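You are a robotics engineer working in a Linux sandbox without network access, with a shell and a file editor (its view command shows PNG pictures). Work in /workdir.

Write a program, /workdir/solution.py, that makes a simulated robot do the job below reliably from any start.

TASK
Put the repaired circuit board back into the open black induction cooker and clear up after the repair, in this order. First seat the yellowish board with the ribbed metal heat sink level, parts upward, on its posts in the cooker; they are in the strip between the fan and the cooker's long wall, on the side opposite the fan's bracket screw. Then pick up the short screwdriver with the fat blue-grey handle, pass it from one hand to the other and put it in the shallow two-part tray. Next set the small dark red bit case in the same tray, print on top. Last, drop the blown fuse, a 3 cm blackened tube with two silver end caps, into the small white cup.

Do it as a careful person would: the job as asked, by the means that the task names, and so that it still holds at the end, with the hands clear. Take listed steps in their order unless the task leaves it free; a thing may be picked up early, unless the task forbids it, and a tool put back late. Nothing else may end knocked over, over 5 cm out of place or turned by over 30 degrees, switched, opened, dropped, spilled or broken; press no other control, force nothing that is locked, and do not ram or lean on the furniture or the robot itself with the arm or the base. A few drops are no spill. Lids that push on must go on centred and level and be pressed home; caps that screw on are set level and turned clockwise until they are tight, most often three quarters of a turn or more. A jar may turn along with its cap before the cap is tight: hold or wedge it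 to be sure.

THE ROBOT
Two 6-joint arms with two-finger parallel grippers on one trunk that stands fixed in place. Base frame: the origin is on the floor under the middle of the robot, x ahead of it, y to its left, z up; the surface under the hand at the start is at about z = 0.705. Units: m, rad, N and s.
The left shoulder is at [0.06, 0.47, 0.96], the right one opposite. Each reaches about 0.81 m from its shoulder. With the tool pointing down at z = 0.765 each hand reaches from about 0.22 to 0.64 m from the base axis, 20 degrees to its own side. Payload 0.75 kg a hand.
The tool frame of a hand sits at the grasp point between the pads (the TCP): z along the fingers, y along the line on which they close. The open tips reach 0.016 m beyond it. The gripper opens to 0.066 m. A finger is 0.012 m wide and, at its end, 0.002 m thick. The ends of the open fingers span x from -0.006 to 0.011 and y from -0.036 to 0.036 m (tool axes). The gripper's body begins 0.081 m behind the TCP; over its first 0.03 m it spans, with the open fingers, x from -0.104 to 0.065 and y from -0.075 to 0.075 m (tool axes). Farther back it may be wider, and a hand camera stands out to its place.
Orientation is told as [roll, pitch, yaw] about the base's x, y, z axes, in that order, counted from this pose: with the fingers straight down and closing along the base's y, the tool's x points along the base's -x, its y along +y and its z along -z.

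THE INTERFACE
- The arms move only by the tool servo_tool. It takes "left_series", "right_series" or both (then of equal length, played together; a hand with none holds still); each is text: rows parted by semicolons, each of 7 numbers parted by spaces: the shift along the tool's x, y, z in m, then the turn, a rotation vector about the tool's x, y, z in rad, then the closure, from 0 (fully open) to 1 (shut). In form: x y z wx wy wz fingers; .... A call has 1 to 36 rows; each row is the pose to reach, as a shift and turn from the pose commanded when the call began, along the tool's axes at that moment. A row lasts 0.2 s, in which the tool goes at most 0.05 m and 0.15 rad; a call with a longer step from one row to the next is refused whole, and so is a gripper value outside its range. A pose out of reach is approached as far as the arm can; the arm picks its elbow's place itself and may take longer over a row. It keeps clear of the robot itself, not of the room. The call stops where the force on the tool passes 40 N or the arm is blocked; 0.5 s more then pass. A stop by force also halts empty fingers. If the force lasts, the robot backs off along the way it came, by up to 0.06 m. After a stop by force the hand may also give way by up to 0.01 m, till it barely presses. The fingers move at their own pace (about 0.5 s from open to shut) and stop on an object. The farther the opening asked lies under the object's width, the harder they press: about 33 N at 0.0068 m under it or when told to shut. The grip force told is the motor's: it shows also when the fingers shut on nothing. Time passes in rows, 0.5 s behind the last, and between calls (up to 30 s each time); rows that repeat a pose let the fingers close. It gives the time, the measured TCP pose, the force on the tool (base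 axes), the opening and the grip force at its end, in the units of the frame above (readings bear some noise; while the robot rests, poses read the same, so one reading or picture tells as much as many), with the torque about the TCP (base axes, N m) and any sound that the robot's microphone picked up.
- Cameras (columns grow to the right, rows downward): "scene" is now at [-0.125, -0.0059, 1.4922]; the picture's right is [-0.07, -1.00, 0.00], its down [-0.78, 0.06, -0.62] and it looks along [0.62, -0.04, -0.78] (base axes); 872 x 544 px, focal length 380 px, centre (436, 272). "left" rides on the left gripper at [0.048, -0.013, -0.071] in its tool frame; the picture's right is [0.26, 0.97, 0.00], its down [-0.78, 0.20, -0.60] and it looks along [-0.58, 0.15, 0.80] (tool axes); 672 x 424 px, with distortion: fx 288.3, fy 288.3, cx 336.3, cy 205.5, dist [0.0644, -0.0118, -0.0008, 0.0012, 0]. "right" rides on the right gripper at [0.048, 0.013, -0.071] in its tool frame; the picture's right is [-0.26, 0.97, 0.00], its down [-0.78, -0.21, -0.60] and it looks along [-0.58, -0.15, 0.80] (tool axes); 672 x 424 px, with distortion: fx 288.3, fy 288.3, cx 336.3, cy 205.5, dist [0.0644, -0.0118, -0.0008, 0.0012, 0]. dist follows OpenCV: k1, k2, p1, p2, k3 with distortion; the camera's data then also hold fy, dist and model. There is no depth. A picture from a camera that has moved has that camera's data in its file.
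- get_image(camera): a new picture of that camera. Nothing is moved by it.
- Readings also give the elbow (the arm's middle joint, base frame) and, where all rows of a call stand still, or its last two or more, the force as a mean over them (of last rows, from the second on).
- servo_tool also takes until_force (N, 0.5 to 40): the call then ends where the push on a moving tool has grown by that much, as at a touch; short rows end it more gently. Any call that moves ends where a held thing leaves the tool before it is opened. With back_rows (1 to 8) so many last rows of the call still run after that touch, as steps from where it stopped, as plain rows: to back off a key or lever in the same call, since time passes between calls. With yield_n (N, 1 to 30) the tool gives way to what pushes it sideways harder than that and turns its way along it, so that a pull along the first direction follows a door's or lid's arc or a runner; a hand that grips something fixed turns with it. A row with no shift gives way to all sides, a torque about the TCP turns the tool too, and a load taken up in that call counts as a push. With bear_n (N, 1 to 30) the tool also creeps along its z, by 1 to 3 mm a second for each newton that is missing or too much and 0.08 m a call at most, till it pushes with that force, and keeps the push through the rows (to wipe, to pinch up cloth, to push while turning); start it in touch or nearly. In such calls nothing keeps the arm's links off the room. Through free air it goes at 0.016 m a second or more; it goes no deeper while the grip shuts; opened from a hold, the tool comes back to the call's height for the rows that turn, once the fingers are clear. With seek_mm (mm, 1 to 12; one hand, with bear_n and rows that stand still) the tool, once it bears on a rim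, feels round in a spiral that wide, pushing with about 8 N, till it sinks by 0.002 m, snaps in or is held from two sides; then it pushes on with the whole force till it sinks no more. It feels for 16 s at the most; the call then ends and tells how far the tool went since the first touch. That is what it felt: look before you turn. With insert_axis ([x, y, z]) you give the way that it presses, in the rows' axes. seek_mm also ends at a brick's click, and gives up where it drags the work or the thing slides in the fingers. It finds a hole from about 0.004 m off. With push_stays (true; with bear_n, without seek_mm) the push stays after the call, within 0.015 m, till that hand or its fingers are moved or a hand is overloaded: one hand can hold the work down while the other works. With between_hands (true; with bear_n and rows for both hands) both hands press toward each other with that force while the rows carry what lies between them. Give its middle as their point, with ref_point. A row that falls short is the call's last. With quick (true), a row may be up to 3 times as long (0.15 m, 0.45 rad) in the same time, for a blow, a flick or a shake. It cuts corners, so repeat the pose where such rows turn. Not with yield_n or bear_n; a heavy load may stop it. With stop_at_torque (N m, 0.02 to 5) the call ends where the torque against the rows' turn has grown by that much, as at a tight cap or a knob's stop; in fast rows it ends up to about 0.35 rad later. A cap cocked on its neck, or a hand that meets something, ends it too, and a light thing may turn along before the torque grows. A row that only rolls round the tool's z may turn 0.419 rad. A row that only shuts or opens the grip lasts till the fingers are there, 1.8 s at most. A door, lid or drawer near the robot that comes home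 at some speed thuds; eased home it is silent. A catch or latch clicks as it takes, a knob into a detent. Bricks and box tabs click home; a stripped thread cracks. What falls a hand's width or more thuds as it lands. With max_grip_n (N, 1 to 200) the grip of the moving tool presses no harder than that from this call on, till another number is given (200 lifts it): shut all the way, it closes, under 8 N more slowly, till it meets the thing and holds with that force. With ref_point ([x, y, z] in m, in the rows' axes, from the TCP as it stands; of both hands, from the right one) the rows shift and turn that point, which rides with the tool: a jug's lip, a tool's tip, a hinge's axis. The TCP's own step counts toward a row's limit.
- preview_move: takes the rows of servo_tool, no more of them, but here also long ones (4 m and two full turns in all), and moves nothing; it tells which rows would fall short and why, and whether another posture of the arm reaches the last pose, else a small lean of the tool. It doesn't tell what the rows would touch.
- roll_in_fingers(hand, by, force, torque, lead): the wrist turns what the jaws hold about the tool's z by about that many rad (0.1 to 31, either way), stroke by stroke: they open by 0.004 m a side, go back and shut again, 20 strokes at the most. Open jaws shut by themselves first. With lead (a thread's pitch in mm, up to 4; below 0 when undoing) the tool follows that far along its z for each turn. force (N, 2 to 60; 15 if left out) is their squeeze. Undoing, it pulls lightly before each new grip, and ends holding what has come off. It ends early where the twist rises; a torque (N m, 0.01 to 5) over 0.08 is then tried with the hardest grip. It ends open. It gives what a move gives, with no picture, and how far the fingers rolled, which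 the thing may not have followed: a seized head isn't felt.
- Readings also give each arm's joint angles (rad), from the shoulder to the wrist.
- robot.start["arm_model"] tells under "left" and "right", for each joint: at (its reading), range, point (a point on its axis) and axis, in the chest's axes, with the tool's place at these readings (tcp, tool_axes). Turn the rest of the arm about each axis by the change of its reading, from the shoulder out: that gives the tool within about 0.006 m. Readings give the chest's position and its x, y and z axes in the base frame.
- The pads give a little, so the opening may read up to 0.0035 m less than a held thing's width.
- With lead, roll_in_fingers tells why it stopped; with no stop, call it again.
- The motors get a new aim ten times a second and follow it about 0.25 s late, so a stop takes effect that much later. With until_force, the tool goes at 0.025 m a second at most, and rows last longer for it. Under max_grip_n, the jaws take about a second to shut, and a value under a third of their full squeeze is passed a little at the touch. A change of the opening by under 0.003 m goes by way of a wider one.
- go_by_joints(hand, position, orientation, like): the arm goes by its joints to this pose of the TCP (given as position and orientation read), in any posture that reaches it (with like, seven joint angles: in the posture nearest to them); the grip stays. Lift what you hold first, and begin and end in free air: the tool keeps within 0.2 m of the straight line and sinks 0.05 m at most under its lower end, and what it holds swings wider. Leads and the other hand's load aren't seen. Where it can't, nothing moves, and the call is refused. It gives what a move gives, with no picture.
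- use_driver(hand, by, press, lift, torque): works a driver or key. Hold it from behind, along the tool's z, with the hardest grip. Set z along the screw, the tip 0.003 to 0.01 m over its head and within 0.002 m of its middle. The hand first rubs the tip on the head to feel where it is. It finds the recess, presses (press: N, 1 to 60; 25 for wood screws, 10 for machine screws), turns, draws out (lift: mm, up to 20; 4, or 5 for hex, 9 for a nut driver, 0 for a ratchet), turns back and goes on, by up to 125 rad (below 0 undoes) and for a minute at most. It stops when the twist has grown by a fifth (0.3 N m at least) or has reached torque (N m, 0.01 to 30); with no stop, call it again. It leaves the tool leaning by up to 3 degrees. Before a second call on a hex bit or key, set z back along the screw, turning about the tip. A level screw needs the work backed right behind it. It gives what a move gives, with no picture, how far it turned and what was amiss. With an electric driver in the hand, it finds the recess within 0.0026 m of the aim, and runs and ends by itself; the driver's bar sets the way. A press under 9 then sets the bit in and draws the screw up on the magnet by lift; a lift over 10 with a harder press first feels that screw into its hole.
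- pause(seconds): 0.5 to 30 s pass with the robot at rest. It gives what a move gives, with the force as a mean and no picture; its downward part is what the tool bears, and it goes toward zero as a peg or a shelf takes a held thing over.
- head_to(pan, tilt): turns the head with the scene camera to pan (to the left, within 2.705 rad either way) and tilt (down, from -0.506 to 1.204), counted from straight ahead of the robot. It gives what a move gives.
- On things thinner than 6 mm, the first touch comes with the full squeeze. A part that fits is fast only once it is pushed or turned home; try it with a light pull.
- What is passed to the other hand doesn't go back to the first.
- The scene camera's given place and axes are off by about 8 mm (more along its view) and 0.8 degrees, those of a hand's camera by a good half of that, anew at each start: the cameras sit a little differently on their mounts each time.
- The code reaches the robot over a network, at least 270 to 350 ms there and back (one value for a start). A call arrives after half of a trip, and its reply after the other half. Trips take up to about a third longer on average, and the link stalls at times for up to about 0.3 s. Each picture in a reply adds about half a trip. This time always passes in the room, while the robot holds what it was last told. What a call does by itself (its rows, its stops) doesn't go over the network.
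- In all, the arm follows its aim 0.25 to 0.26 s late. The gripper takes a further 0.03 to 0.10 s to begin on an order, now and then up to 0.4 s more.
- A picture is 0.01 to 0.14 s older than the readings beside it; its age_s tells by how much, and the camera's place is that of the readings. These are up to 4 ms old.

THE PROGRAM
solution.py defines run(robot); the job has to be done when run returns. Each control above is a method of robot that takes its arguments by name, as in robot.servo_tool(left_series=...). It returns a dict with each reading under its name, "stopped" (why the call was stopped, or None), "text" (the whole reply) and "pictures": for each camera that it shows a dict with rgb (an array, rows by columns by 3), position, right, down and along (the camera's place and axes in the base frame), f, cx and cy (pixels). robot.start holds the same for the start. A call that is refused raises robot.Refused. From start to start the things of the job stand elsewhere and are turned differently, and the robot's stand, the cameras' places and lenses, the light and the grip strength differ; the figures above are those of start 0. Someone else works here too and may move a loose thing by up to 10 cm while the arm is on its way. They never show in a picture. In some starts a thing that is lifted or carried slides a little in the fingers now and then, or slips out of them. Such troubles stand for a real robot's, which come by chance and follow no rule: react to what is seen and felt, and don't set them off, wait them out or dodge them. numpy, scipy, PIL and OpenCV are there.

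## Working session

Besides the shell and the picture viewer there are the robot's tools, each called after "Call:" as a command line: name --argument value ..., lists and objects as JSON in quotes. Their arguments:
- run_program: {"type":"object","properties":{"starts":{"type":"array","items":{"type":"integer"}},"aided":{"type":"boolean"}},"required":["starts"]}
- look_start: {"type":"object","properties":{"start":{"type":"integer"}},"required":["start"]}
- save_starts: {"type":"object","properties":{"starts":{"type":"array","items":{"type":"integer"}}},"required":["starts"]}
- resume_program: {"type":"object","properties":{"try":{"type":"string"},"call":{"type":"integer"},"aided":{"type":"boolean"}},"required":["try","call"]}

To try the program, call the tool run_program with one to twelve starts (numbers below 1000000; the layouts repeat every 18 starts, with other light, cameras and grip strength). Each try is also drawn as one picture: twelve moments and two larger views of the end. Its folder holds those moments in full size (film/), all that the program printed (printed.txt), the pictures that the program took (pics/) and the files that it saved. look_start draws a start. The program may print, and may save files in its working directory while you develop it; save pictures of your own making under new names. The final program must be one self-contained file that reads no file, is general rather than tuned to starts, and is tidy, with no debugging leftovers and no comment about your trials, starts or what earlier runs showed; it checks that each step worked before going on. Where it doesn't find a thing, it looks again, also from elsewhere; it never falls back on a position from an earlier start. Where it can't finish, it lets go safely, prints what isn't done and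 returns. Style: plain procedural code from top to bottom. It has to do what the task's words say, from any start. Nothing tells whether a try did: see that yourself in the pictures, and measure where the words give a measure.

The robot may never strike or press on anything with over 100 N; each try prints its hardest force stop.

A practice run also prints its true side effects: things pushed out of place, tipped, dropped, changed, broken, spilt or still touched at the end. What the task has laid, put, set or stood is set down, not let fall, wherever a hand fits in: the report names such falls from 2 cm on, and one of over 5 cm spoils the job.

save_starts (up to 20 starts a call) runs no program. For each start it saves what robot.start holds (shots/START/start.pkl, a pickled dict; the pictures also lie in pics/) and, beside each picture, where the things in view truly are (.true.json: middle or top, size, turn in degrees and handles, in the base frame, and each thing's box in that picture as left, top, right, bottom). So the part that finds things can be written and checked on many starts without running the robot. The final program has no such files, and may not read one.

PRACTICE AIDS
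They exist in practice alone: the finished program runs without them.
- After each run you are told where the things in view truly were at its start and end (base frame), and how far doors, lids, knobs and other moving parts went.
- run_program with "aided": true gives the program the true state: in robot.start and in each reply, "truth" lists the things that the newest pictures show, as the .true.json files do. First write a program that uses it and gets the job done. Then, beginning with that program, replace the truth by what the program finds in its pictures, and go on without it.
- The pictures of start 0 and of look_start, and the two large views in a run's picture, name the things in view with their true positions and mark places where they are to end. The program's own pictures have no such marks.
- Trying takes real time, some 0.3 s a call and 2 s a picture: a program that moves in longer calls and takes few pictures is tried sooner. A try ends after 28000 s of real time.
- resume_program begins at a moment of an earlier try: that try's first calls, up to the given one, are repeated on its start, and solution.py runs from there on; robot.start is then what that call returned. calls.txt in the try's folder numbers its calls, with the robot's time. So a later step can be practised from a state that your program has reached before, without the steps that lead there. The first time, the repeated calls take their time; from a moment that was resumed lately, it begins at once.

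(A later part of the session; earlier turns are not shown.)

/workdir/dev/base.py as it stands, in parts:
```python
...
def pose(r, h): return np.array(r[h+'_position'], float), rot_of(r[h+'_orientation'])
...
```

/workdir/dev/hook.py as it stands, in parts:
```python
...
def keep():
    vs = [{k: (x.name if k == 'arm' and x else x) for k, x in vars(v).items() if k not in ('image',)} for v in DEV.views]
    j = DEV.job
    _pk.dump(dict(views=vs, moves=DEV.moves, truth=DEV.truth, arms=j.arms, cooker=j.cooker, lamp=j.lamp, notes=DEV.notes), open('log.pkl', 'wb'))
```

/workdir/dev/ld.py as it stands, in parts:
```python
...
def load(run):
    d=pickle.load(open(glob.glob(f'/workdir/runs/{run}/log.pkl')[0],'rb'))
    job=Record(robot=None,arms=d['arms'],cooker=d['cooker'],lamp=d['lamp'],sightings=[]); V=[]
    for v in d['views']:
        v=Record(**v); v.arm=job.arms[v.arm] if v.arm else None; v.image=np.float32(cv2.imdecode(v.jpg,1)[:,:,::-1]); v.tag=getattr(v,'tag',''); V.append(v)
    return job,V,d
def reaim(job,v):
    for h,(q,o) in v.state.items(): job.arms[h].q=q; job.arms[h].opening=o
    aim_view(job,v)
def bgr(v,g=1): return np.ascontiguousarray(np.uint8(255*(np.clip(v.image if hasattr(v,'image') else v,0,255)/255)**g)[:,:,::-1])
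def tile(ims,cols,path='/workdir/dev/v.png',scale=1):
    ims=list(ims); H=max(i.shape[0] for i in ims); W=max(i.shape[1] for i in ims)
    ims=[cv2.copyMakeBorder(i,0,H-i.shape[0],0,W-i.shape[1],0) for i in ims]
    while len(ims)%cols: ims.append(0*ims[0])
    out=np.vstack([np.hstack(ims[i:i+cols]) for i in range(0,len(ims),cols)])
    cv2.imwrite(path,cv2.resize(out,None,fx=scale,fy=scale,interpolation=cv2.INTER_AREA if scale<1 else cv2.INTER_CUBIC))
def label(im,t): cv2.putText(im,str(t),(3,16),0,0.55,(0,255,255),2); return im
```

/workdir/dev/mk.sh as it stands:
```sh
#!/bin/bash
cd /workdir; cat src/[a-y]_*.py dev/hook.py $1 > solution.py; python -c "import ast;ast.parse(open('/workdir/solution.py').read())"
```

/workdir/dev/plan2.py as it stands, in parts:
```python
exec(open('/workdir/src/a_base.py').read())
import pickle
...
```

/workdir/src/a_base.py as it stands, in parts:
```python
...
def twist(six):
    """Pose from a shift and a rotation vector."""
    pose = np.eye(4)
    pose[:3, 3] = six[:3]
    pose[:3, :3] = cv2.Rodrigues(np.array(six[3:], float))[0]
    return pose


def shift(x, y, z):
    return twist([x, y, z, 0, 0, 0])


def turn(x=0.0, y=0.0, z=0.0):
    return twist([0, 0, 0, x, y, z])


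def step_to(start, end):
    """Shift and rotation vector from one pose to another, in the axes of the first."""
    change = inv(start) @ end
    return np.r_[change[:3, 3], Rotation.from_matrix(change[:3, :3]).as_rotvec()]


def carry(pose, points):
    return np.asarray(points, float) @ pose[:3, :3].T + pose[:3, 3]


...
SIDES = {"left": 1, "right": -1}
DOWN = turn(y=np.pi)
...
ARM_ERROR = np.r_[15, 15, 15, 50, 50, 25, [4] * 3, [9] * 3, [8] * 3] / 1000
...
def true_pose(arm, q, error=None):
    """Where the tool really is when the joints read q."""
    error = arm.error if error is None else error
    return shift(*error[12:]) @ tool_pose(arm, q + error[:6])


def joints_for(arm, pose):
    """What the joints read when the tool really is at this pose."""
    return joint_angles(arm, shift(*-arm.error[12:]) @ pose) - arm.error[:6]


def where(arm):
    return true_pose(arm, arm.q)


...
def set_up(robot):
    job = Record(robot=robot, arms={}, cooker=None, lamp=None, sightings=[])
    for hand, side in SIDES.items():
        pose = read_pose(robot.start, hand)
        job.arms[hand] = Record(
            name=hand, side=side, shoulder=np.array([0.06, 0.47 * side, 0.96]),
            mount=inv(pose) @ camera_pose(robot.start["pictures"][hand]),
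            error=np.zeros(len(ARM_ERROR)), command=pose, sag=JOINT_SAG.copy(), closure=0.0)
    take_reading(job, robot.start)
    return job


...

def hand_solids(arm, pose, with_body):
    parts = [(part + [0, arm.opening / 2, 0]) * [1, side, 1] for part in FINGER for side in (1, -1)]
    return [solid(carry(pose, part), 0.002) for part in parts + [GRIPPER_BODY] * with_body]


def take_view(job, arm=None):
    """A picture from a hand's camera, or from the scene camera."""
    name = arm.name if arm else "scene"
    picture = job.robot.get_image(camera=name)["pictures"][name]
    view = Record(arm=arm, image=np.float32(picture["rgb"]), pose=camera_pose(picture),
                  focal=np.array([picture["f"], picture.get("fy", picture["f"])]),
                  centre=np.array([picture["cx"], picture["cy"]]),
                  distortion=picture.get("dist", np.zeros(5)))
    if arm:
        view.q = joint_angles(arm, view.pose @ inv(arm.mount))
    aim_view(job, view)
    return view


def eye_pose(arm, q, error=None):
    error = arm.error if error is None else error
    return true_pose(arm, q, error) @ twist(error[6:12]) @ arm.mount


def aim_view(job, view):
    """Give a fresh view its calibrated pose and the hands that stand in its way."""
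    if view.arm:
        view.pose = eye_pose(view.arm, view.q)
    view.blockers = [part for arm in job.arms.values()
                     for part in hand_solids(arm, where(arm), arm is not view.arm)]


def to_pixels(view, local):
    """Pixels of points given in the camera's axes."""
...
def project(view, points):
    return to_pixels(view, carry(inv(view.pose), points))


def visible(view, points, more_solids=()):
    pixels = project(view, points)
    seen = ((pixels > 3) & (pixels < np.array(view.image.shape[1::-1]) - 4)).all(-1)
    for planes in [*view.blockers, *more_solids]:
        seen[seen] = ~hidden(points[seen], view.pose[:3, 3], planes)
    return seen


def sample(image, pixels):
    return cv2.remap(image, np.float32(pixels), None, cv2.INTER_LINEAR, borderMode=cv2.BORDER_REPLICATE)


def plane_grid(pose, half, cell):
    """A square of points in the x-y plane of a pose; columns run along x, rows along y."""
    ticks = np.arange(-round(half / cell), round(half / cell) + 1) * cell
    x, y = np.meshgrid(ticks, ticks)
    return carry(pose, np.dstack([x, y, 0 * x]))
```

View /workdir/dev/v.png

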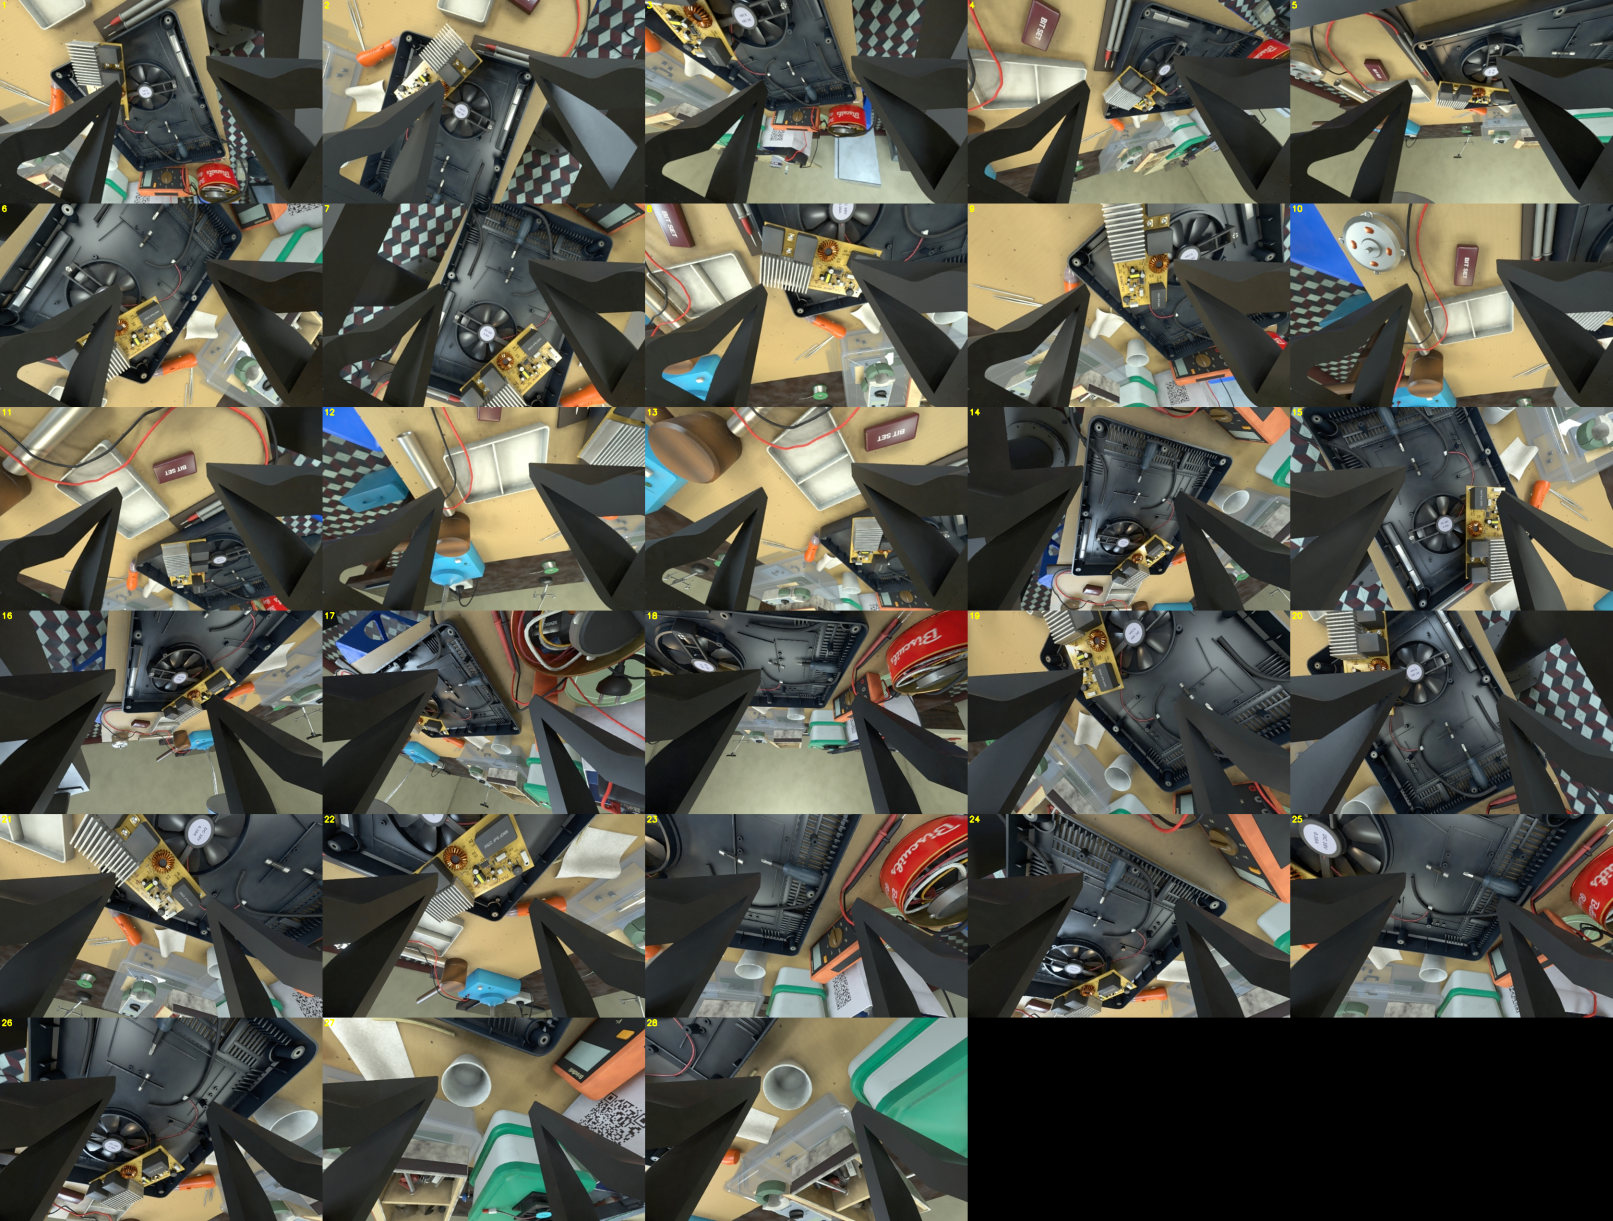

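```bash
cd /workdir; cat > src/c_calib.py <<'E'


# ---------------------------------------------------------------- calibration

# The cooker's frame lies in the middle of its screw bosses, level with their tops.
# Its y runs along the long walls, away from the fan; the board's posts are toward +x.
BOSS_HEIGHT = 0.739
# Bright round marks in the cooker: x, y, z, radius and the radius of the hole.
MARKS = np.array([[120.8, 168.8, 0, 3.6, 1.5], [121.8, 21.3, 0, 3.6, 1.5], [121.4, -170.1, 0, 3.6, 1.5],
                  [-121.4, -166.7, 0, 3.6, 1.5], [-123.7, 10.6, 0, 3.6, 1.5], [-120.8, 168.0, 0, 3.6, 1.5],
                  [-7.1, 164.7, 0, 3.6, 1.5], [-24.2, -66.7, -1.9, 13.5, 0]]) / 1000
COOKER_ERROR = np.array([0.012, 0.012, 0.025])


def unpack(job, state):
    """The cooker's pose and both arms' errors, from unknowns counted in their likely sizes."""
    x, y, yaw = state[:3] * COOKER_ERROR
    errors = dict(zip(SIDES, state[3:].reshape(2, -1) * ARM_ERROR))
    return job.rough_cooker @ twist([x, y, 0, 0, 0, yaw]), errors


def mark_pixels(job, state, view, marks):
    cooker, errors = unpack(job, state)
    eye = eye_pose(view.arm, view.q, errors[view.arm.name])
    return to_pixels(view, carry(inv(eye) @ cooker, MARKS[marks, :3])).ravel()


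def round_spots(view, centre, radius, hole, reach):
    """Pixels near a point that show a bright level disc or ring of this size."""
    cell = radius / 6
    grid = plane_grid(shift(*centre), reach + 11 * cell, cell)
    patch = sample(np.sqrt(view.image.mean(2)), project(view, grid))
    distance = norm(plane_grid(np.eye(4), 10 * cell, cell), axis=2)
    pattern = np.clip(np.minimum(radius - distance, distance - hole if hole else 1) / cell + 0.5, 0, 1)
    fit = cv2.matchTemplate(patch, cv2.GaussianBlur(np.float32(pattern), (0, 0), 1), cv2.TM_CCOEFF_NORMED)
    peaks = (fit == cv2.dilate(fit, np.ones((9, 9)))) & (fit > 0.72)
    spots = []
    for row, column in np.argwhere(peaks[1:-1, 1:-1]) + 1:
        lines = fit[row, column - 1:column + 2], fit[row - 1:row + 2, column]
        offset = [(a - c) / (2 * min(a - 2 * b + c, -1e-6)) for a, b, c in lines]
        spot = grid[row + 10, column + 10] + np.r_[offset, 0] * cell
        sight = view.pose[:3, 3] - spot
        if sight[2] > 0.42 * norm(sight) and visible(view, plane_grid(shift(*spot), radius, radius)).all():
            spots.append((project(view, spot), fit[row, column]))
    return spots


def match_marks(job, view):
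    """The likeliest pairing of the cooker's marks with spots in the picture."""
    marks = np.arange(len(MARKS))
    expected = mark_pixels(job, job.state, view, marks)
    slopes = np.transpose([mark_pixels(job, job.state + 0.01 * unit, view, marks) - expected
                           for unit in np.eye(len(job.state))]) / 0.01
    spread = slopes @ job.doubt @ slopes.T
    spread += np.diag(0.8 + 0.003 * np.diag(spread))
    guesses = [(0.0, [], expected, spread)]
    for mark, centre in zip(marks, carry(job.cooker, MARKS[:, :3])):
        rows = slice(2 * mark, 2 * mark + 2)
        stray = 3.5 * np.sqrt(np.trace(spread[rows, rows]))
        if norm(expected[rows] - view.centre) > 400 + min(stray, 100):
            continue
        reach = min(stray * norm(centre - view.pose[:3, 3]) / view.focal[0], 0.12)
        spots = round_spots(view, centre, *MARKS[mark, 3:], reach)
        for score, pairs, mean, cov in list(guesses):
            weight = inv(cov[rows, rows])
            gain = cov[:, rows] @ weight
            for pixel, fit in spots:
                miss = pixel - mean[rows]
                merit = 7 + 12 * (fit - 0.8) + (np.log(np.linalg.det(weight)) - miss @ weight @ miss) / 2
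                if miss @ weight @ miss < 16:
                    guesses.append((score + merit, pairs + [(mark, pixel)], mean + gain @ miss,
                                    cov - gain @ cov[rows]))
        guesses = sorted(guesses, key=lambda guess: -guess[0])[:300]
    return guesses[0][:2]


def calibrate(job, view):
    """Refit the cooker's pose and the arms' errors with the marks that this view shows."""
    score, pairs = match_marks(job, view)
    if score < 9:
        return 0
    lens = Record(**{**vars(view), "image": None})
    job.sightings.append((lens, [mark for mark, _ in pairs], np.ravel([pixel for _, pixel in pairs])))

    def misfit(state):
        misses = np.concatenate([mark_pixels(job, state, seen, marks) - pixels
                                 for seen, marks, pixels in job.sightings]) / 0.4
        return np.r_[misses / (1 + (misses / 3)**2)**0.25, state]

    fit = least_squares(misfit, job.state, method="lm", xtol=1e-4, ftol=1e-5)
    job.state, job.doubt = fit.x, inv(fit.jac.T @ fit.jac)
    job.cooker, errors = unpack(job, job.state)
    for hand, arm in job.arms.items():
        arm.error = errors[hand]
    aim_view(job, view)
    return len(pairs)


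def begin_calibration(job, cooker):
    job.cooker = job.rough_cooker = cooker
    job.state = np.zeros(len(COOKER_ERROR) + 2 * len(ARM_ERROR))
    job.doubt = np.eye(len(job.state))
    job.sightings = []
    for arm in job.arms.values():
        arm.error = 0 * ARM_ERROR
E
cat > dev/c1.py <<'E'
exec(open('/workdir/dev/ld.py').read())
_mm=match_marks
def match_marks(job,v):
    r=_mm(job,v); v.mm=r; return r
out={}
for run in sys.argv[1:]:
    job,V,d=load(run); true=job.cooker; rng=np.random.default_rng(0); t=time.time()
    begin_calibration(job,true@twist([0.012,-0.01,0,0,0,0.02])); ns=[]
    for v in V[1:]:
        reaim(job,v); n=calibrate(job,v); ns.append('%d(%.0f)'%(n,v.mm[0]))
    print(run,'%.0fs'%(time.time()-t),*ns)
    R=[np.abs(mark_pixels(job,job.state,s,m)-p) for s,m,p in job.sightings]; A=np.concatenate(R); print('  rms %.2f max %.2f'%(np.sqrt(np.mean(A**2)),A.max()),'cooker',step_to(true,job.cooker)*1e3)
    for a in job.arms.values(): print('  ',np.round(a.error*1e3).astype(int))
    d.update(arms=job.arms,cooker=job.cooker,true=true,sight=[(s.n,m,p) for s,m,p in job.sightings]); pickle.dump(d,open(f'/workdir/dev/cal_{run[4:]}.pkl','wb'))
E
python dev/c1.py 007_start0 008_start8 008_start4 008_start29 008_start49
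```

```text
007_start0 12s 4(11) 0(5) 0(3) 0(5) 0(0) 0(2) 0(3) 0(0) 2(10) 0(0) 0(6) 0(0) 0(0) 0(2) 0(1) 0(4) 0(0) 0(7) 0(2) 0(0) 0(0) 0(0) 0(0) 0(0) 0(2) 0(0) 0(0) 0(0)
  rms 0.08 max 0.15 cooker [ 2.88 -2.82  0.    0.    0.   24.75]
   [0 0 0 0 0 0 0 0 0 0 0 0 0 0 0]
   [-13  -8   1  41   8  27   0   0  -1  -1   0   4   4  -3   5]
008_start8 16s 0(4) 0(0) 0(0) 0(2) 0(1) 0(1) 0(3) 0(0) 0(0) 0(0) 0(2) 0(0) 0(0) 0(1) 0(1) 0(2) 0(0) 0(0) 0(1) 0(1) 0(0) 0(0) 0(0) 0(1) 0(2) 0(0) 0(0) 0(0)Traceback (most recent call last):
  File "/workdir/dev/c1.py", line 12, in <module>
    R=[np.abs(mark_pixels(job,job.state,s,m)-p) for s,m,p in job.sightings]; A=np.concatenate(R); print('  rms %.2f max %.2f'%(np.sqrt(np.mean(A**2)),A.max()),'cooker',step_to(true,job.cooker)*1e3)
                                                                               ~~~~~~~~~~~~~~^^^
ValueError: need at least one array to concatenate
```

```bash
cd /workdir; cat > dev/pnp.py <<'E'
_desc,_X,_=pickle.load(open('/workdir/dev/map1.pkl','rb')); _fl=cv2.FlannBasedMatcher(dict(algorithm=1,trees=4),dict(checks=64)); _fl.add([np.float32(_desc)]); _fl.train()
_sift=cv2.SIFT_create(contrastThreshold=0.015)
def pnp(v):
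    g=np.uint8(255*(v.image.mean(2)/255)**0.6); kp,d=_sift.detectAndCompute(g,None); d=np.sqrt(d/d.sum(1,keepdims=True))
    d=d*(np.linalg.norm(_desc[0])/np.linalg.norm(d[0]))
    m=[a for a in _fl.match(np.float32(d))]; m=sorted(m,key=lambda a:a.distance)[:500]
    K=np.array([[288.3,0,336.3],[0,288.3,205.5],[0,0,1]])
    ok,r,t,inl=cv2.solvePnPRansac(np.array([_X[a.trainIdx] for a in m]),np.array([kp[a.queryIdx].pt for a in m]),K,np.array(v.distortion),iterationsCount=3000,reprojectionError=1.5)
    return (inv(twist(np.r_[t.ravel(),r.ravel()])),len(inl)) if ok else (None,0)
E
cat > dev/c2.py <<'E'
exec(open('/workdir/dev/ld.py').read()); exec(open('/workdir/dev/pnp.py').read())
ims=[]
for run in ['007_start0','008_start8','008_start29']:
    job,V,d=load(run)
    for k in (1,2,6,8,14,15,19,23):
        v=V[k]; P,n=pnp(v)
        if n<40: continue
        bl=v.pose; X=MARKS[:,:3]; v2=Record(**vars(v)); v2.pose=P; v2.blockers=[]
        for m in range(8):
            if visible(v2,X[m:m+1])[0] and visible(v,carry(bl@inv(P),X[m:m+1]))[0]:
                r=MARKS[m,3]; ims.append(label(bgr(sample(v.image,project(v2,plane_grid(shift(*X[m]),r*3,r/20))),0.6),'%d %d'%(k,m)))
tile(ims[:91],13)
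E
python dev/c2.py
```

```text
(no output)
```

View /workdir/dev/v.png

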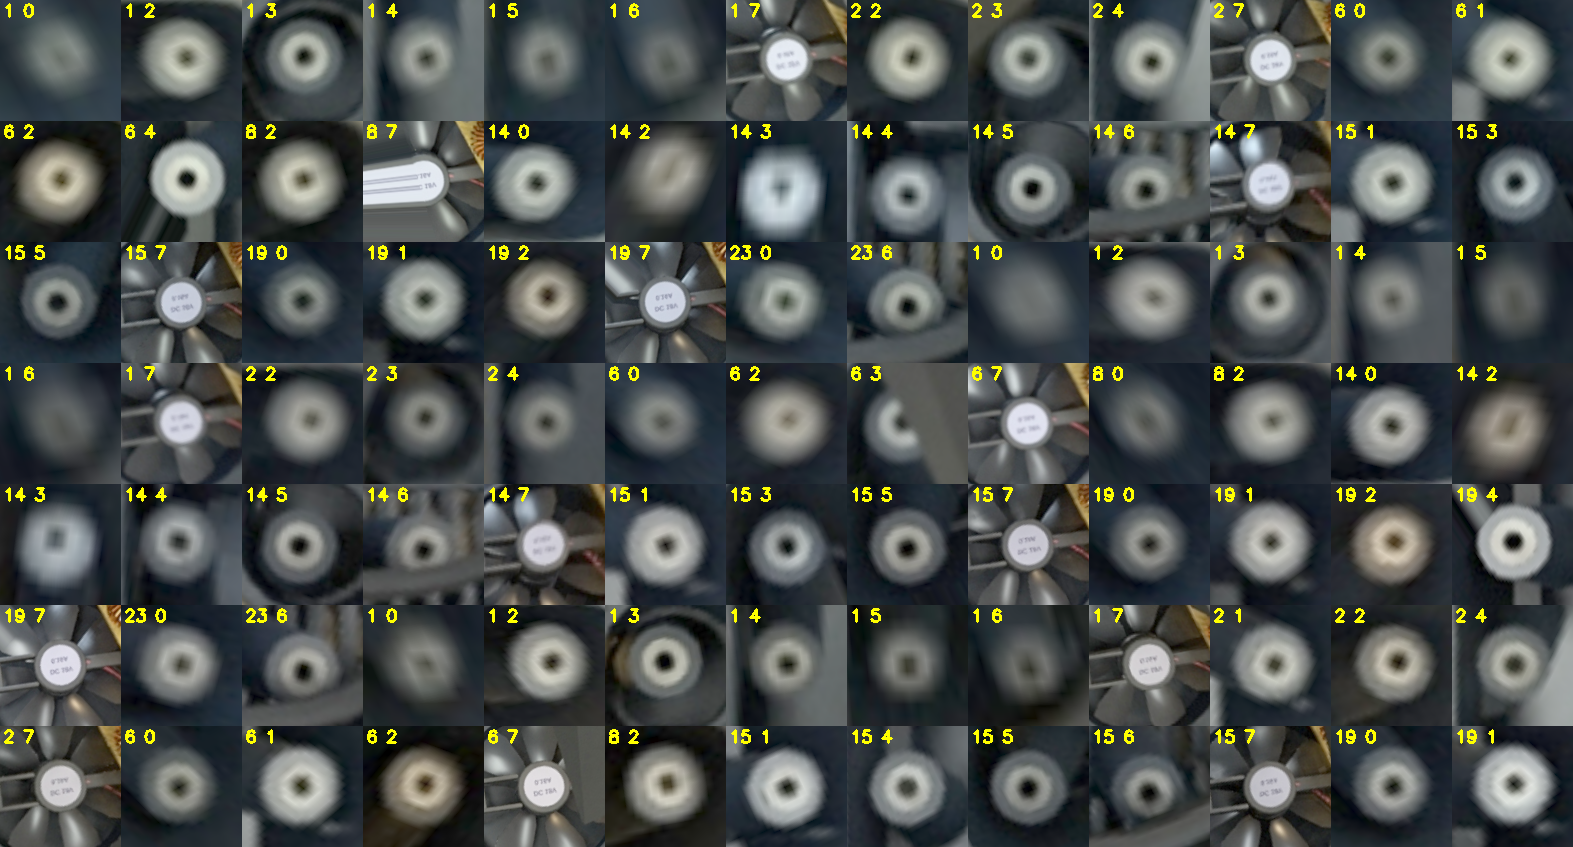

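```bash
cd /workdir; python - <<'E'
s=open('src/c_calib.py').read()
a=s.index("# Bright round marks"); b=s.index("COOKER_ERROR")
s=s[:a]+'''# Bright round marks in the cooker: seven bosses and the fan's label.
MARKS = np.array([[120.8, 168.8, 0], [121.8, 21.3, 0], [121.4, -170.1, 0], [-121.4, -166.7, 0],
                  [-123.7, 10.6, 0], [-120.8, 168.0, 0], [-7.1, 164.7, 0], [-24.2, -66.7, -1.9]]) / 1000
# How each looks: its radius, then its brightness in quarters of that from the middle out.
MARK_LOOKS = [(0.0064, [0, 1, 0.85, 0.55, 0])] * 7 + [(0.013, [0.9, 0.9, 1, 1, 0])]
'''+s[b:]
s=s.replace("MARKS[marks, :3]","MARKS[marks]").replace("MARKS[:, :3]","MARKS").replace("*MARKS[mark, 3:]","*MARK_LOOKS[mark]")
a=s.index("def round_spots"); b=s.index("def match_marks")
s=s[:a]+'''def round_spots(view, centre, radius, shades, reach):
    """Pixels near a point that show a level round mark, each with how well it fits."""
    cell = radius / 8
    grid = plane_grid(shift(*centre), reach + 13 * cell, cell)
    patch = sample(np.sqrt(view.image.mean(2)), project(view, grid))
    quarters = norm(plane_grid(np.eye(4), 12 * cell, cell), axis=2) / radius * 4
    blur = 1.1 * norm(view.pose[:3, 3] - centre) / view.focal[0] / cell
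    pattern = cv2.GaussianBlur(np.float32(np.interp(quarters - 0.5, range(5), shades)), (0, 0), blur)
    fit = cv2.matchTemplate(patch, pattern, cv2.TM_CCOEFF_NORMED)
    peaks = (fit == cv2.dilate(fit, np.ones((11, 11)))) & (fit > 0.75)
    spots = []
    for row, column in np.argwhere(peaks[1:-1, 1:-1]) + 1:
        lines = fit[row, column - 1:column + 2], fit[row - 1:row + 2, column]
        offset = [(a - c) / (2 * min(a - 2 * b + c, -1e-6)) for a, b, c in lines]
        spot = grid[row + 12, column + 12] + np.r_[offset, 0] * cell
        sight = view.pose[:3, 3] - spot
        if sight[2] > 0.45 * norm(sight) and visible(view, plane_grid(shift(*spot), radius, radius)).all():
            spots.append((project(view, spot), fit[row, column]))
    return spots


'''+s[b:]
s=s.replace("7 + 12 * (fit - 0.8)","7 + 15 * (fit - 0.85)")
open('src/c_calib.py','w').write(s)
E
python dev/c1.py 007_start0 008_start8 008_start4 008_start29 008_start49
```

```text
007_start0 15s 6(25) 2(11) 4(26) 0(0) 0(4) 3(22) 3(23) 0(9) 3(24) 0(0) 0(7) 0(0) 0(0) 6(25) 3(16) 3(21) 0(6) 0(9) 4(29) 0(7) 0(0) 2(15) 0(8) 3(23) 3(25) 2(13) 0(6) 0(0)
  rms 0.21 max 0.76 cooker [ 2.63  1.98  0.    0.    0.   15.28]
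   [-13   6  -1  68  -2 -33  -1  -1   2   3   3  -4  -1  -3   4]
   [ -4  -2   3  37  -5  45   1   0  -6 -10   2   6   5  -2   3]
008_start8 18s 7(32) 2(12) 3(19) 0(0) 0(4) 3(21) 2(15) 0(9) 2(13) 0(0) 0(8) 0(0) 0(5) 6(25) 3(17) 3(21) 0(6) 0(8) 4(28) 0(7) 0(7) 2(15) 0(8) 2(16) 3(22) 2(17) 0(8) 0(0)
  rms 0.24 max 0.74 cooker [-0.07 -0.47  0.    0.    0.    6.58]
   [ -7   4  -4  26  25 -35   3  -2  -7   1   7  -5   3  -3   2]
   [  5   6  -6 -13  10  27  -6   5  -2   3  -9   3   2  -1   4]
008_start4 19s 6(27) 2(11) 3(21) 0(7) 2(11) 3(22) 4(27) 0(9) 2(14) 0(0) 0(0) 0(0) 0(0) 7(30) 3(16) 3(21) 0(5) 2(10) 4(30) 3(21) 0(7) 2(16) 0(8) 2(16) 3(24) 0(6) 0(7) 0(0)
  rms 0.29 max 0.77 cooker [ 4.7  -5.21  0.    0.    0.    1.19]
   [ 15  -1  -2 -64 -10  12  -5  -1   2   3   6   2   4   0   4]
   [ -4   1   4   1 -20  20   0  -2  -3   0   0   3  -1  -2   5]
008_start29 19s 6(23) 3(19) 3(22) 0(7) 2(9) 2(10) 3(20) 0(8) 3(23) 0(0) 0(7) 0(0) 0(0) 6(26) 3(18) 3(21) 0(5) 0(9) 4(29) 3(23) 0(7) 2(15) 0(9) 2(16) 3(23) 2(15) 0(7) 0(0)
  rms 0.26 max 0.85 cooker [ 4.66 -2.66  0.    0.    0.    6.52]
   [  0   0   5   1   6  -8   2  -2  -2   4 -10  -1   8  -2   4]
   [ 20   7 -13 -58 -36 -33   5  -4   2  -1  -9  -4  -4  -1   3]
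008_start49 25s 6(26) 2(11) 3(21) 0(0) 0(9) 3(19) 3(22) 0(9) 2(15) 0(0) 0(0) 0(0) 0(0) 6(21) 3(17) 3(21) 2(11) 0(0) 5(30) 3(22) 3(14) 2(15) 0(5) 2(16) 3(21) 3(22) 0(8) 0(0)
  rms 0.50 max 1.97 cooker [-1.2  -3.06  0.    0.    0.    4.65]
   [ 20   0  -3 -65  59 -22   3   1  -5   8  -3  -3   9  -1   3]
   [-1  1  0  0 -8 10 -1 -1  4  7 11  1 -3 -2  3]
```

```bash
cd /workdir; cat >> dev/ld.py <<'E'
def loadcal(name):
    d=pickle.load(open(f'/workdir/dev/cal_{name}.pkl','rb'))
    job=Record(robot=None,arms=d['arms'],cooker=d['cooker'],lamp=d['lamp'],sightings=[]); V=[]
    for v in d['views']:
        v=Record(**v); v.arm=job.arms[v.arm] if v.arm else None; v.image=np.float32(cv2.imdecode(v.jpg,1)[:,:,::-1]); v.tag=getattr(v,'tag',''); reaim(job,v); V.append(v)
    return job,V,d
E
cat > dev/c3.py <<'E'
exec(open('/workdir/dev/ld.py').read())
job,V,d=loadcal('start49'); S={n:(m,p) for n,m,p in d['sight']}; ims=[]
for k in (2,4,5,7,17,18):
    v=V[k]; im=bgr(v,0.7); X=carry(job.cooker,MARKS)
    for m,(p,s) in enumerate(zip(project(v,X),visible(v,X))):
        e=v.pose[:3,3]-X[m]
        cv2.circle(im,tuple(int(a) for a in p),14,(0,255,0) if k in S and m in S[k][0] else (0,0,255) if s else (255,0,0),1); cv2.putText(im,'%.2f'%(e[2]/norm(e)),(int(p[0])+14,int(p[1])),0,0.4,(0,255,255))
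    ims.append(label(im,k))
tile(ims,2)
E
python dev/c3.py
```

```text
(no output)
```

View /workdir/dev/v.png

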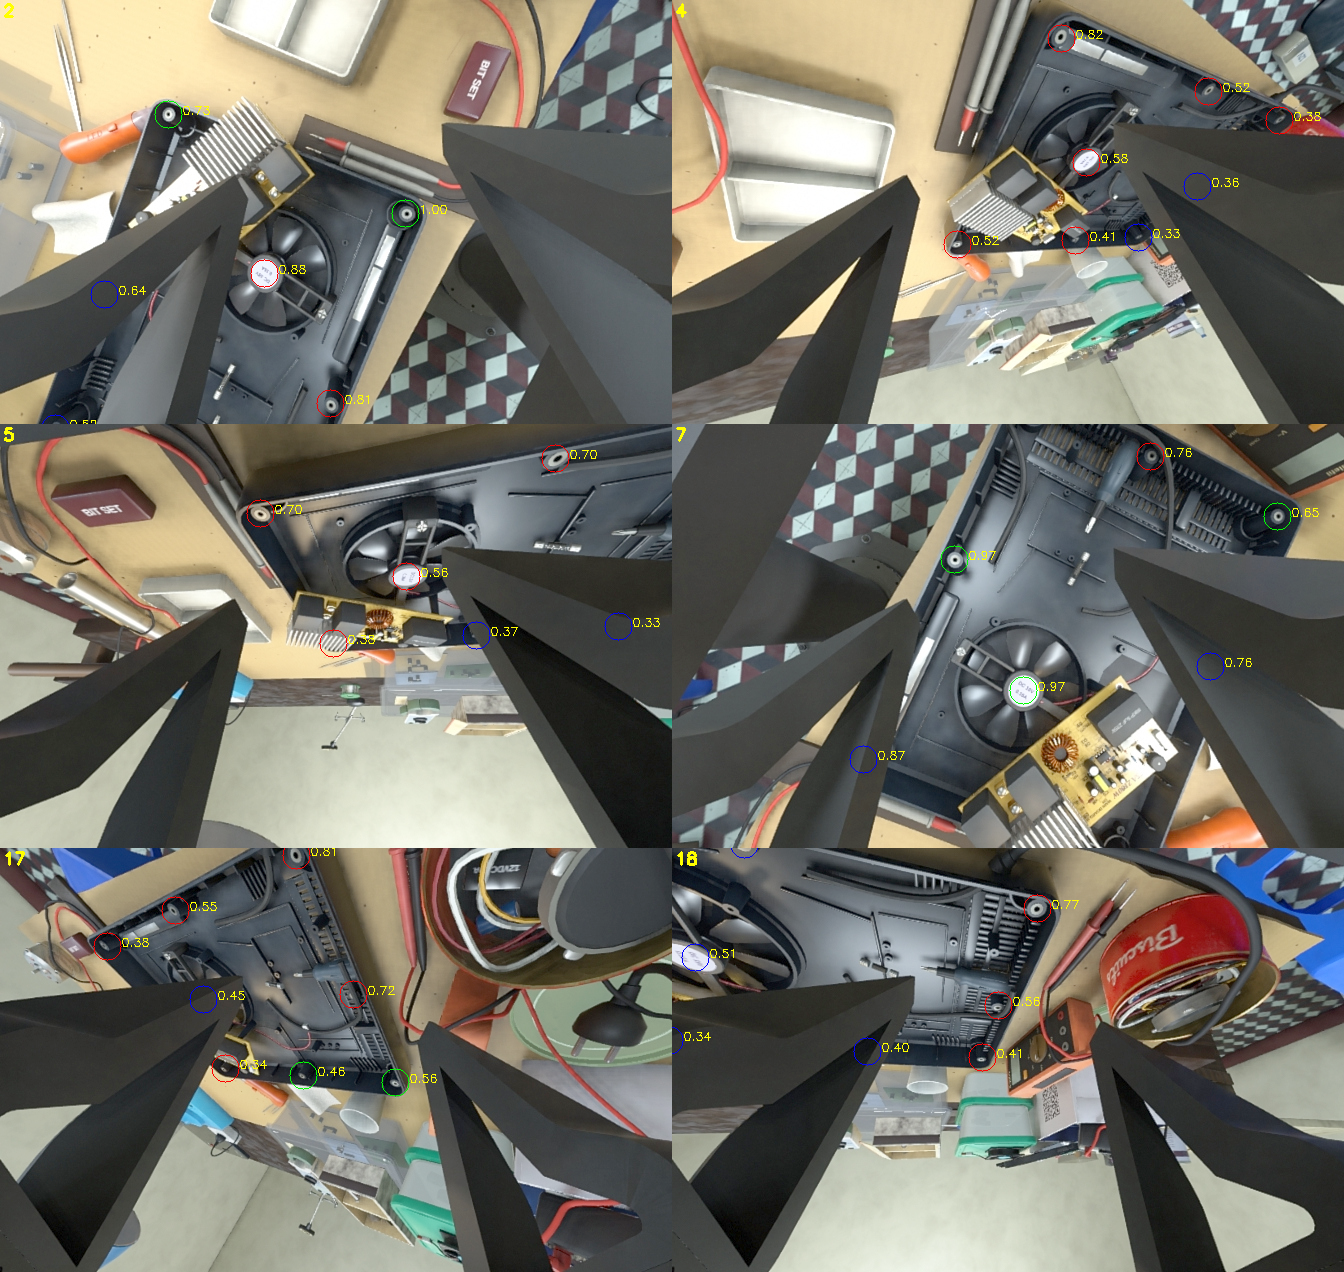

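```bash
cd /workdir; cat > dev/c4.py <<'E'
exec(open('/workdir/dev/ld.py').read())
P=[];N=[]; rng=np.random.default_rng(0)
for name in ['start0','start8','start4','start29','start49']:
    job,V,d=loadcal(name); X=carry(job.cooker,MARKS)
    for v in V[1:]:
        g=np.sqrt(v.image.mean(2)); e=v.pose[:3,3]-X; el=e[:,2]/norm(e,axis=1)
        for m in np.nonzero(visible(v,X)&(el>0.45))[0]:
            R=MARK_LOOKS[m][0]; cell=R/8
            if not visible(v,plane_grid(shift(*X[m]),R,R)).all(): continue
            P.append((m,el[m],norm(e[m])/288/cell,sample(g,project(v,plane_grid(shift(*X[m]),17*cell,cell))),sample(g,project(v,plane_grid(shift(*(X[m]*[1,1,1])),50*cell,cell)))))
print(len(P))
def test(shades,half,bl,circ,ms):
    f=[];fp=[]
    for m,el,b,p,big in P:
        if m not in ms: continue
        q=norm(plane_grid(np.eye(4),half,1),axis=2)/2
        t=cv2.GaussianBlur(np.float32(np.interp(q-0.5,range(len(shades)),shades)),(0,0),bl*b)
        kw=dict(mask=np.float32(q*2<=half+0.3)) if circ else {}
        o=17-half-5; r=cv2.matchTemplate(p[o:35-o,o:35-o],t,cv2.TM_CCOEFF_NORMED,**kw); f.append(r.max())
        r=cv2.matchTemplate(big,t,cv2.TM_CCOEFF_NORMED,**kw); c=len(r)//2; r[c-8:c+9,c-8:c+9]=0; r=np.nan_to_num(r); fp+=list(r[(r==cv2.dilate(r,np.ones((11,11))))&(r>0.4)])
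    f=np.array(f); fp=np.array(fp)
    print(shades,half,bl,circ,' '.join('%.1f:%.2f/%.2f'%(t,(f>t).mean(),(fp>t).sum()/len(f)) for t in (0.5,0.6,0.7,0.8)))
for sh in ([0,1,.85,.55,0],[0,1,.8,.4,0],[0,1,1,.8,0],[0.3,1,.8,.4,0]):
    for half,circ in ((12,0),(10,0),(10,1),(9,1)): test(sh,half,1.1,circ,range(7))
test([0,1,.8,.4,0],10,0.8,1,range(7)); test([0,1,.8,.4,0],10,1.4,1,range(7))
for half,circ in ((12,0),(10,0),(10,1)): test([.9,.9,1,1,0],half,1.1,circ,[7]); test([1,1,1,.9,0],half,1.1,circ,[7])
E
python dev/c4.py
```

```text
373
[0, 1, 0.85, 0.55, 0] 12 1.1 0 0.5:0.96/1.78 0.6:0.91/0.50 0.7:0.79/0.05 0.8:0.68/0.00
[0, 1, 0.85, 0.55, 0] 10 1.1 0 0.5:0.98/3.47 0.6:0.95/1.26 0.7:0.90/0.19 0.8:0.75/0.00
[0, 1, 0.85, 0.55, 0] 10 1.1 1 0.5:0.98/3.28 0.6:0.96/1.16 0.7:0.92/0.43 0.8:0.81/0.40
[0, 1, 0.85, 0.55, 0] 9 1.1 1 0.5:0.98/3.48 0.6:0.96/0.93 0.7:0.92/0.18 0.8:0.81/0.15
[0, 1, 0.8, 0.4, 0] 12 1.1 0 0.5:0.97/1.79 0.6:0.92/0.47 0.7:0.80/0.06 0.8:0.67/0.00
[0, 1, 0.8, 0.4, 0] 10 1.1 0 0.5:0.98/3.41 0.6:0.95/1.25 0.7:0.90/0.17 0.8:0.75/0.00
[0, 1, 0.8, 0.4, 0] 10 1.1 1 0.5:0.98/3.53 0.6:0.96/1.23 0.7:0.91/0.46 0.8:0.80/0.39
[0, 1, 0.8, 0.4, 0] 9 1.1 1 0.5:0.98/3.99 0.6:0.96/1.12 0.7:0.91/0.22 0.8:0.77/0.15
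[0, 1, 1, 0.8, 0] 12 1.1 0 0.5:0.96/1.74 0.6:0.91/0.49 0.7:0.79/0.05 0.8:0.67/0.00
[0, 1, 1, 0.8, 0] 10 1.1 0 0.5:0.98/3.33 0.6:0.94/1.15 0.7:0.89/0.16 0.8:0.72/0.01
[0, 1, 1, 0.8, 0] 10 1.1 1 0.5:0.97/2.87 0.6:0.96/0.97 0.7:0.91/0.42 0.8:0.79/0.39
[0, 1, 1, 0.8, 0] 9 1.1 1 0.5:0.98/2.35 0.6:0.96/0.49 0.7:0.91/0.16 0.8:0.79/0.15
[0.3, 1, 0.8, 0.4, 0] 12 1.1 0 0.5:0.95/1.84 0.6:0.91/0.51 0.7:0.77/0.06 0.8:0.65/0.00
[0.3, 1, 0.8, 0.4, 0] 10 1.1 0 0.5:0.97/3.56 0.6:0.94/1.34 0.7:0.87/0.21 0.8:0.73/0.00
[0.3, 1, 0.8, 0.4, 0] 10 1.1 1 0.5:0.97/3.81 0.6:0.94/1.39 0.7:0.89/0.51 0.8:0.74/0.41
[0.3, 1, 0.8, 0.4, 0] 9 1.1 1 0.5:0.97/4.48 0.6:0.94/1.37 0.7:0.88/0.29 0.8:0.62/0.15
[0, 1, 0.8, 0.4, 0] 10 0.8 1 0.5:0.98/3.11 0.6:0.96/1.12 0.7:0.93/0.43 0.8:0.82/0.40
[0, 1, 0.8, 0.4, 0] 10 1.4 1 0.5:0.97/3.76 0.6:0.95/1.38 0.7:0.89/0.50 0.8:0.76/0.40
[0.9, 0.9, 1, 1, 0] 12 1.1 0 0.5:1.00/3.22 0.6:1.00/1.31 0.7:1.00/0.15 0.8:0.97/0.00
[1, 1, 1, 0.9, 0] 12 1.1 0 0.5:1.00/3.31 0.6:1.00/1.51 0.7:1.00/0.23 0.8:0.97/0.00
[0.9, 0.9, 1, 1, 0] 10 1.1 0 0.5:1.00/4.88 0.6:1.00/2.28 0.7:1.00/0.23 0.8:1.00/0.00
[1, 1, 1, 0.9, 0] 10 1.1 0 0.5:1.00/5.14 0.6:1.00/2.49 0.7:1.00/0.48 0.8:0.97/0.00
[0.9, 0.9, 1, 1, 0] 10 1.1 1 0.5:1.00/11.52 0.6:1.00/8.28 0.7:1.00/6.40 0.8:1.00/6.20
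[1, 1, 1, 0.9, 0] 10 1.1 1 0.5:1.00/12.03 0.6:1.00/8.69 0.7:1.00/6.75 0.8:1.00/6.26
```

```bash
cd /workdir; python - <<'E'
s=open('src/c_calib.py').read()
s=s.replace("reach + 13 * cell","reach + 11 * cell").replace("np.eye(4), 12 * cell","np.eye(4), 10 * cell").replace("grid[row + 12, column + 12]","grid[row + 10, column + 10]").replace("fit > 0.75","fit > 0.65").replace("7 + 15 * (fit - 0.85)","7 + 14 * (fit - 0.8)").replace("blur = 1.1 *","blur = 0.9 *")
a=s.index("def calibrate"); b=s.index("    def misfit")
s=s[:a]+'''def calibrate(job, view, least_score=6):
    """Refit the cooker's pose and the arms' errors with the marks that this view shows."""
    aim_view(job, view)
    score, pairs = match_marks(job, view)
    if score < least_score:
        return 0
    job.sightings[id(view)] = (view, [mark for mark, _ in pairs], np.ravel([pixel for _, pixel in pairs]))

'''+s[b:]
s=s.replace("in job.sightings])","in job.sightings.values()])").replace("job.sightings = []","job.sightings = {}")
open('src/c_calib.py','w').write(s)
s=open('src/a_base.py').read()
s=s.replace('''def hand_solids(arm, pose, with_body):
    parts = [(part + [0, arm.opening / 2, 0])''','''def hand_solids(pose, opening, with_body):
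    parts = [(part + [0, opening / 2, 0])''')
s=s.replace('''                  distortion=picture.get("dist", np.zeros(5)))''','''                  distortion=picture.get("dist", np.zeros(5)),
                  hands=[(each, each.q, each.opening) for each in job.arms.values()])''')
s=s.replace('''    """Give a fresh view its''','''    """Give a view its''')
s=s.replace('''    view.blockers = [part for arm in job.arms.values()
                     for part in hand_solids(arm, where(arm), arm is not view.arm)]''','''    view.blockers = [part for arm, q, opening in view.hands
                     for part in hand_solids(true_pose(arm, q), opening, arm is not view.arm)]''')
s=s.replace("def aim_view(job, view)","def aim_view(view)").replace("aim_view(job, view)","aim_view(view)").replace(", sightings=[])",")")
open('src/a_base.py','w').write(s)
s=open('src/c_calib.py').read().replace("aim_view(job, view)","aim_view(view)"); open('src/c_calib.py','w').write(s)
s=open('dev/ld.py').read()
s=s.replace('''    for h,(q,o) in v.state.items(): job.arms[h].q=q; job.arms[h].opening=o
    aim_view(job,v)''','''    v.hands=[(job.arms[h],q,o) for h,(q,o) in v.state.items()]
    aim_view(v)''')
open('dev/ld.py','w').write(s)
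s=open('dev/hook.py').read().replace("not in ('image',)","not in ('image', 'hands')"); open('dev/hook.py','w').write(s)
E
cat > dev/c1.py <<'E'
exec(open('/workdir/dev/ld.py').read()); exec(open('/workdir/dev/pnp.py').read())
def works(arm,ck):
    s=arm.side; o=ck[:3,3]-[0.4026,0.084,0.739]
    ws=[shift(*(o+[0.468,-0.013,0.745]))@turn(y=-0.45)@DOWN,shift(*(o+[0.42,-0.04,0.77]))@turn(z=-0.45)@turn(y=-0.4)@DOWN,shift(0.35,0,0.85)@turn(x=-s*1.1)@DOWN]
    return ws+([shift(*(o+[0.375,0.17,0.72]))@turn(z=-1.57)@DOWN,shift(*(o+[0.57,0.19,0.76]))@turn(y=-0.55)@DOWN] if s>0 else [shift(*(o+[0.46,-0.21,0.72]))@turn(y=-0.3)@DOWN,shift(*(o+[0.35,-0.2,0.72]))@turn(z=1)@DOWN])
for run in sys.argv[1:]:
    job,V,d=load(run); true=job.cooker; t=time.time()
    begin_calibration(job,true@twist([0.012,-0.01,0,0,0,0.02])); ns=[]
    for v in V: reaim(job,v)
    for h in ('right','left'):
        Vs=[v for v in V[1:] if v.arm.name==h and v.tag=='survey']
        for ls in (14,6): ns.append(''.join(str(calibrate(job,v,ls)) for v in Vs))
    print(run,'%.0fs'%(time.time()-t),*ns)
    A=np.concatenate([np.abs(mark_pixels(job,job.state,s,m)-p) for s,m,p in job.sightings.values()]); print('  rms %.2f max %.2f'%(np.sqrt(np.mean(A**2)),A.max()),'cooker',step_to(true,job.cooker)*1e3)
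    f=f'/workdir/dev/pnp_{run[4:]}.pkl'
    if not os.path.exists(f): pickle.dump([pnp(v) if v.arm else (None,0) for v in V],open(f,'wb'))
    G=pickle.load(open(f,'rb'))
    for h,arm in job.arms.items():
        D=[(v.q,job.cooker@g[0]) for v,g in zip(V,G) if v.arm is arm and g[1]>40]
        r=least_squares(lambda x:np.r_[np.ravel([step_to(eye_pose(arm,q,x*ARM_ERROR),P)/[4e-4,4e-4,4e-4,.0015,.0015,.0015] for q,P in D]),x],np.zeros(15),loss='soft_l1'); e=r.x*ARM_ERROR
        print('  ',h[0],len(D),'%.2f'%np.sqrt(np.mean(r.fun[:-15]**2)),*[np.round((true_pose(arm,joints_for(arm,w),e)@shift(0,0,0.016)-w@shift(0,0,0.016))[:3,3]*1e3,1) for w in works(arm,job.cooker)])
    for v in V[1:]:
        if v.tag!='survey': calibrate(job,v)
    d.update(arms=job.arms,cooker=job.cooker,true=true,sight=[(s.n,m,p) for s,m,p in job.sightings.values()]); pickle.dump(d,open(f'/workdir/dev/cal_{run[4:]}.pkl','wb'))
E
python dev/c1.py 007_start0 008_start8 008_start4 008_start29 008_start49
```

```text
007_start0 25s 7350034 7352234 7340042 7342242
  rms 0.25 max 0.79 cooker [ 2.94  2.29  0.    0.    0.   14.14]
   l 8 2.41 [ 0.9 -1.4  0. ] [ 0.6 -0.9 -0.1] [-0.4 -0.4 -0.7] [ 0.5 -0.6 -0.8] [ 0.6 -1.2 -0.4]
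   r 7 1.66 [ 0.1  0.3 -0.7] [ 0.1  0.3 -0.8] [-0.3  0.5 -0.9] [ 0.1  0.3 -1. ] [ 0.   0.4 -1.1]
008_start8 26s 7340033 7342133 7340042 7342242
  rms 0.22 max 0.69 cooker [-0.43 -0.96  0.    0.    0.    4.64]
   l 8 1.88 [-1.5  0.4  1.3] [-1.2  0.1  1.4] [-0.9 -0.1  1.6] [-0.9  0.1  2. ] [-1.1 -0.1  1.4]
   r 7 1.23 [-32.  -39.1   4. ] [-21.3 -28.7   1.6] [-0.3 -1.3  0.5] [-0.5 -0.5  1.2] [-0.5 -0.6  1.2]
008_start4 25s 7344333 7344333 7340033 7342242
  rms 0.26 max 0.65 cooker [ 4.77 -4.93  0.    0.    0.    0.01]
   l 8 0.91 [-5.8  7.1  0.7] [-0.7  0.4  0.3] [0.3 0.7 0.4] [0.4 0.2 0. ] [0.4 0.2 0.2]
   r 8 1.14 [ 0.5  0.2 -0.2] [ 0.5  0.1 -0.1] [ 0.2 -0.5 -0.5] [-0.1  0.  -0. ] [-0.1 -0.2  0.2]
008_start29 24s 7340304 6342324 7540044 7542244
  rms 0.27 max 0.87 cooker [ 4.66 -2.58  0.    0.    0.    5.8 ]
   l 9 1.69 [-24.1  34.8   2.1] [-10.1  15.5  -0.3] [-0.4 -0.1 -1. ] [ 0.5 -0.2 -0.8] [ 0.5 -0.8 -0.6]
   r 7 0.75 [-0.2 -1.1  0.7] [ 0.  -1.1  0.9] [ 1.2 -1.7  1.3] [ 0.6 -1.   1.5] [ 0.7 -1.3  2. ]
008_start49 34s 7340334 7343334 7343054 7343253
  rms 0.46 max 1.61 cooker [-1.94 -2.69  0.    0.    0.    4.6 ]
   l 5 0.92 [ 1.3  1.8 -0.5] [ 1.5  1.4 -0.4] [2.7 0.2 0.9] [ 0.5  0.7 -0.4] [ 0.7  2.6 -0.4]
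   r 8 1.09 [-0.8  0.  -0.3] [-0.9  0.1 -0.4] [-1.2 -1.  -1.4] [-1.8 -0.1 -0.2] [-1.5 -0.  -0.2]
```

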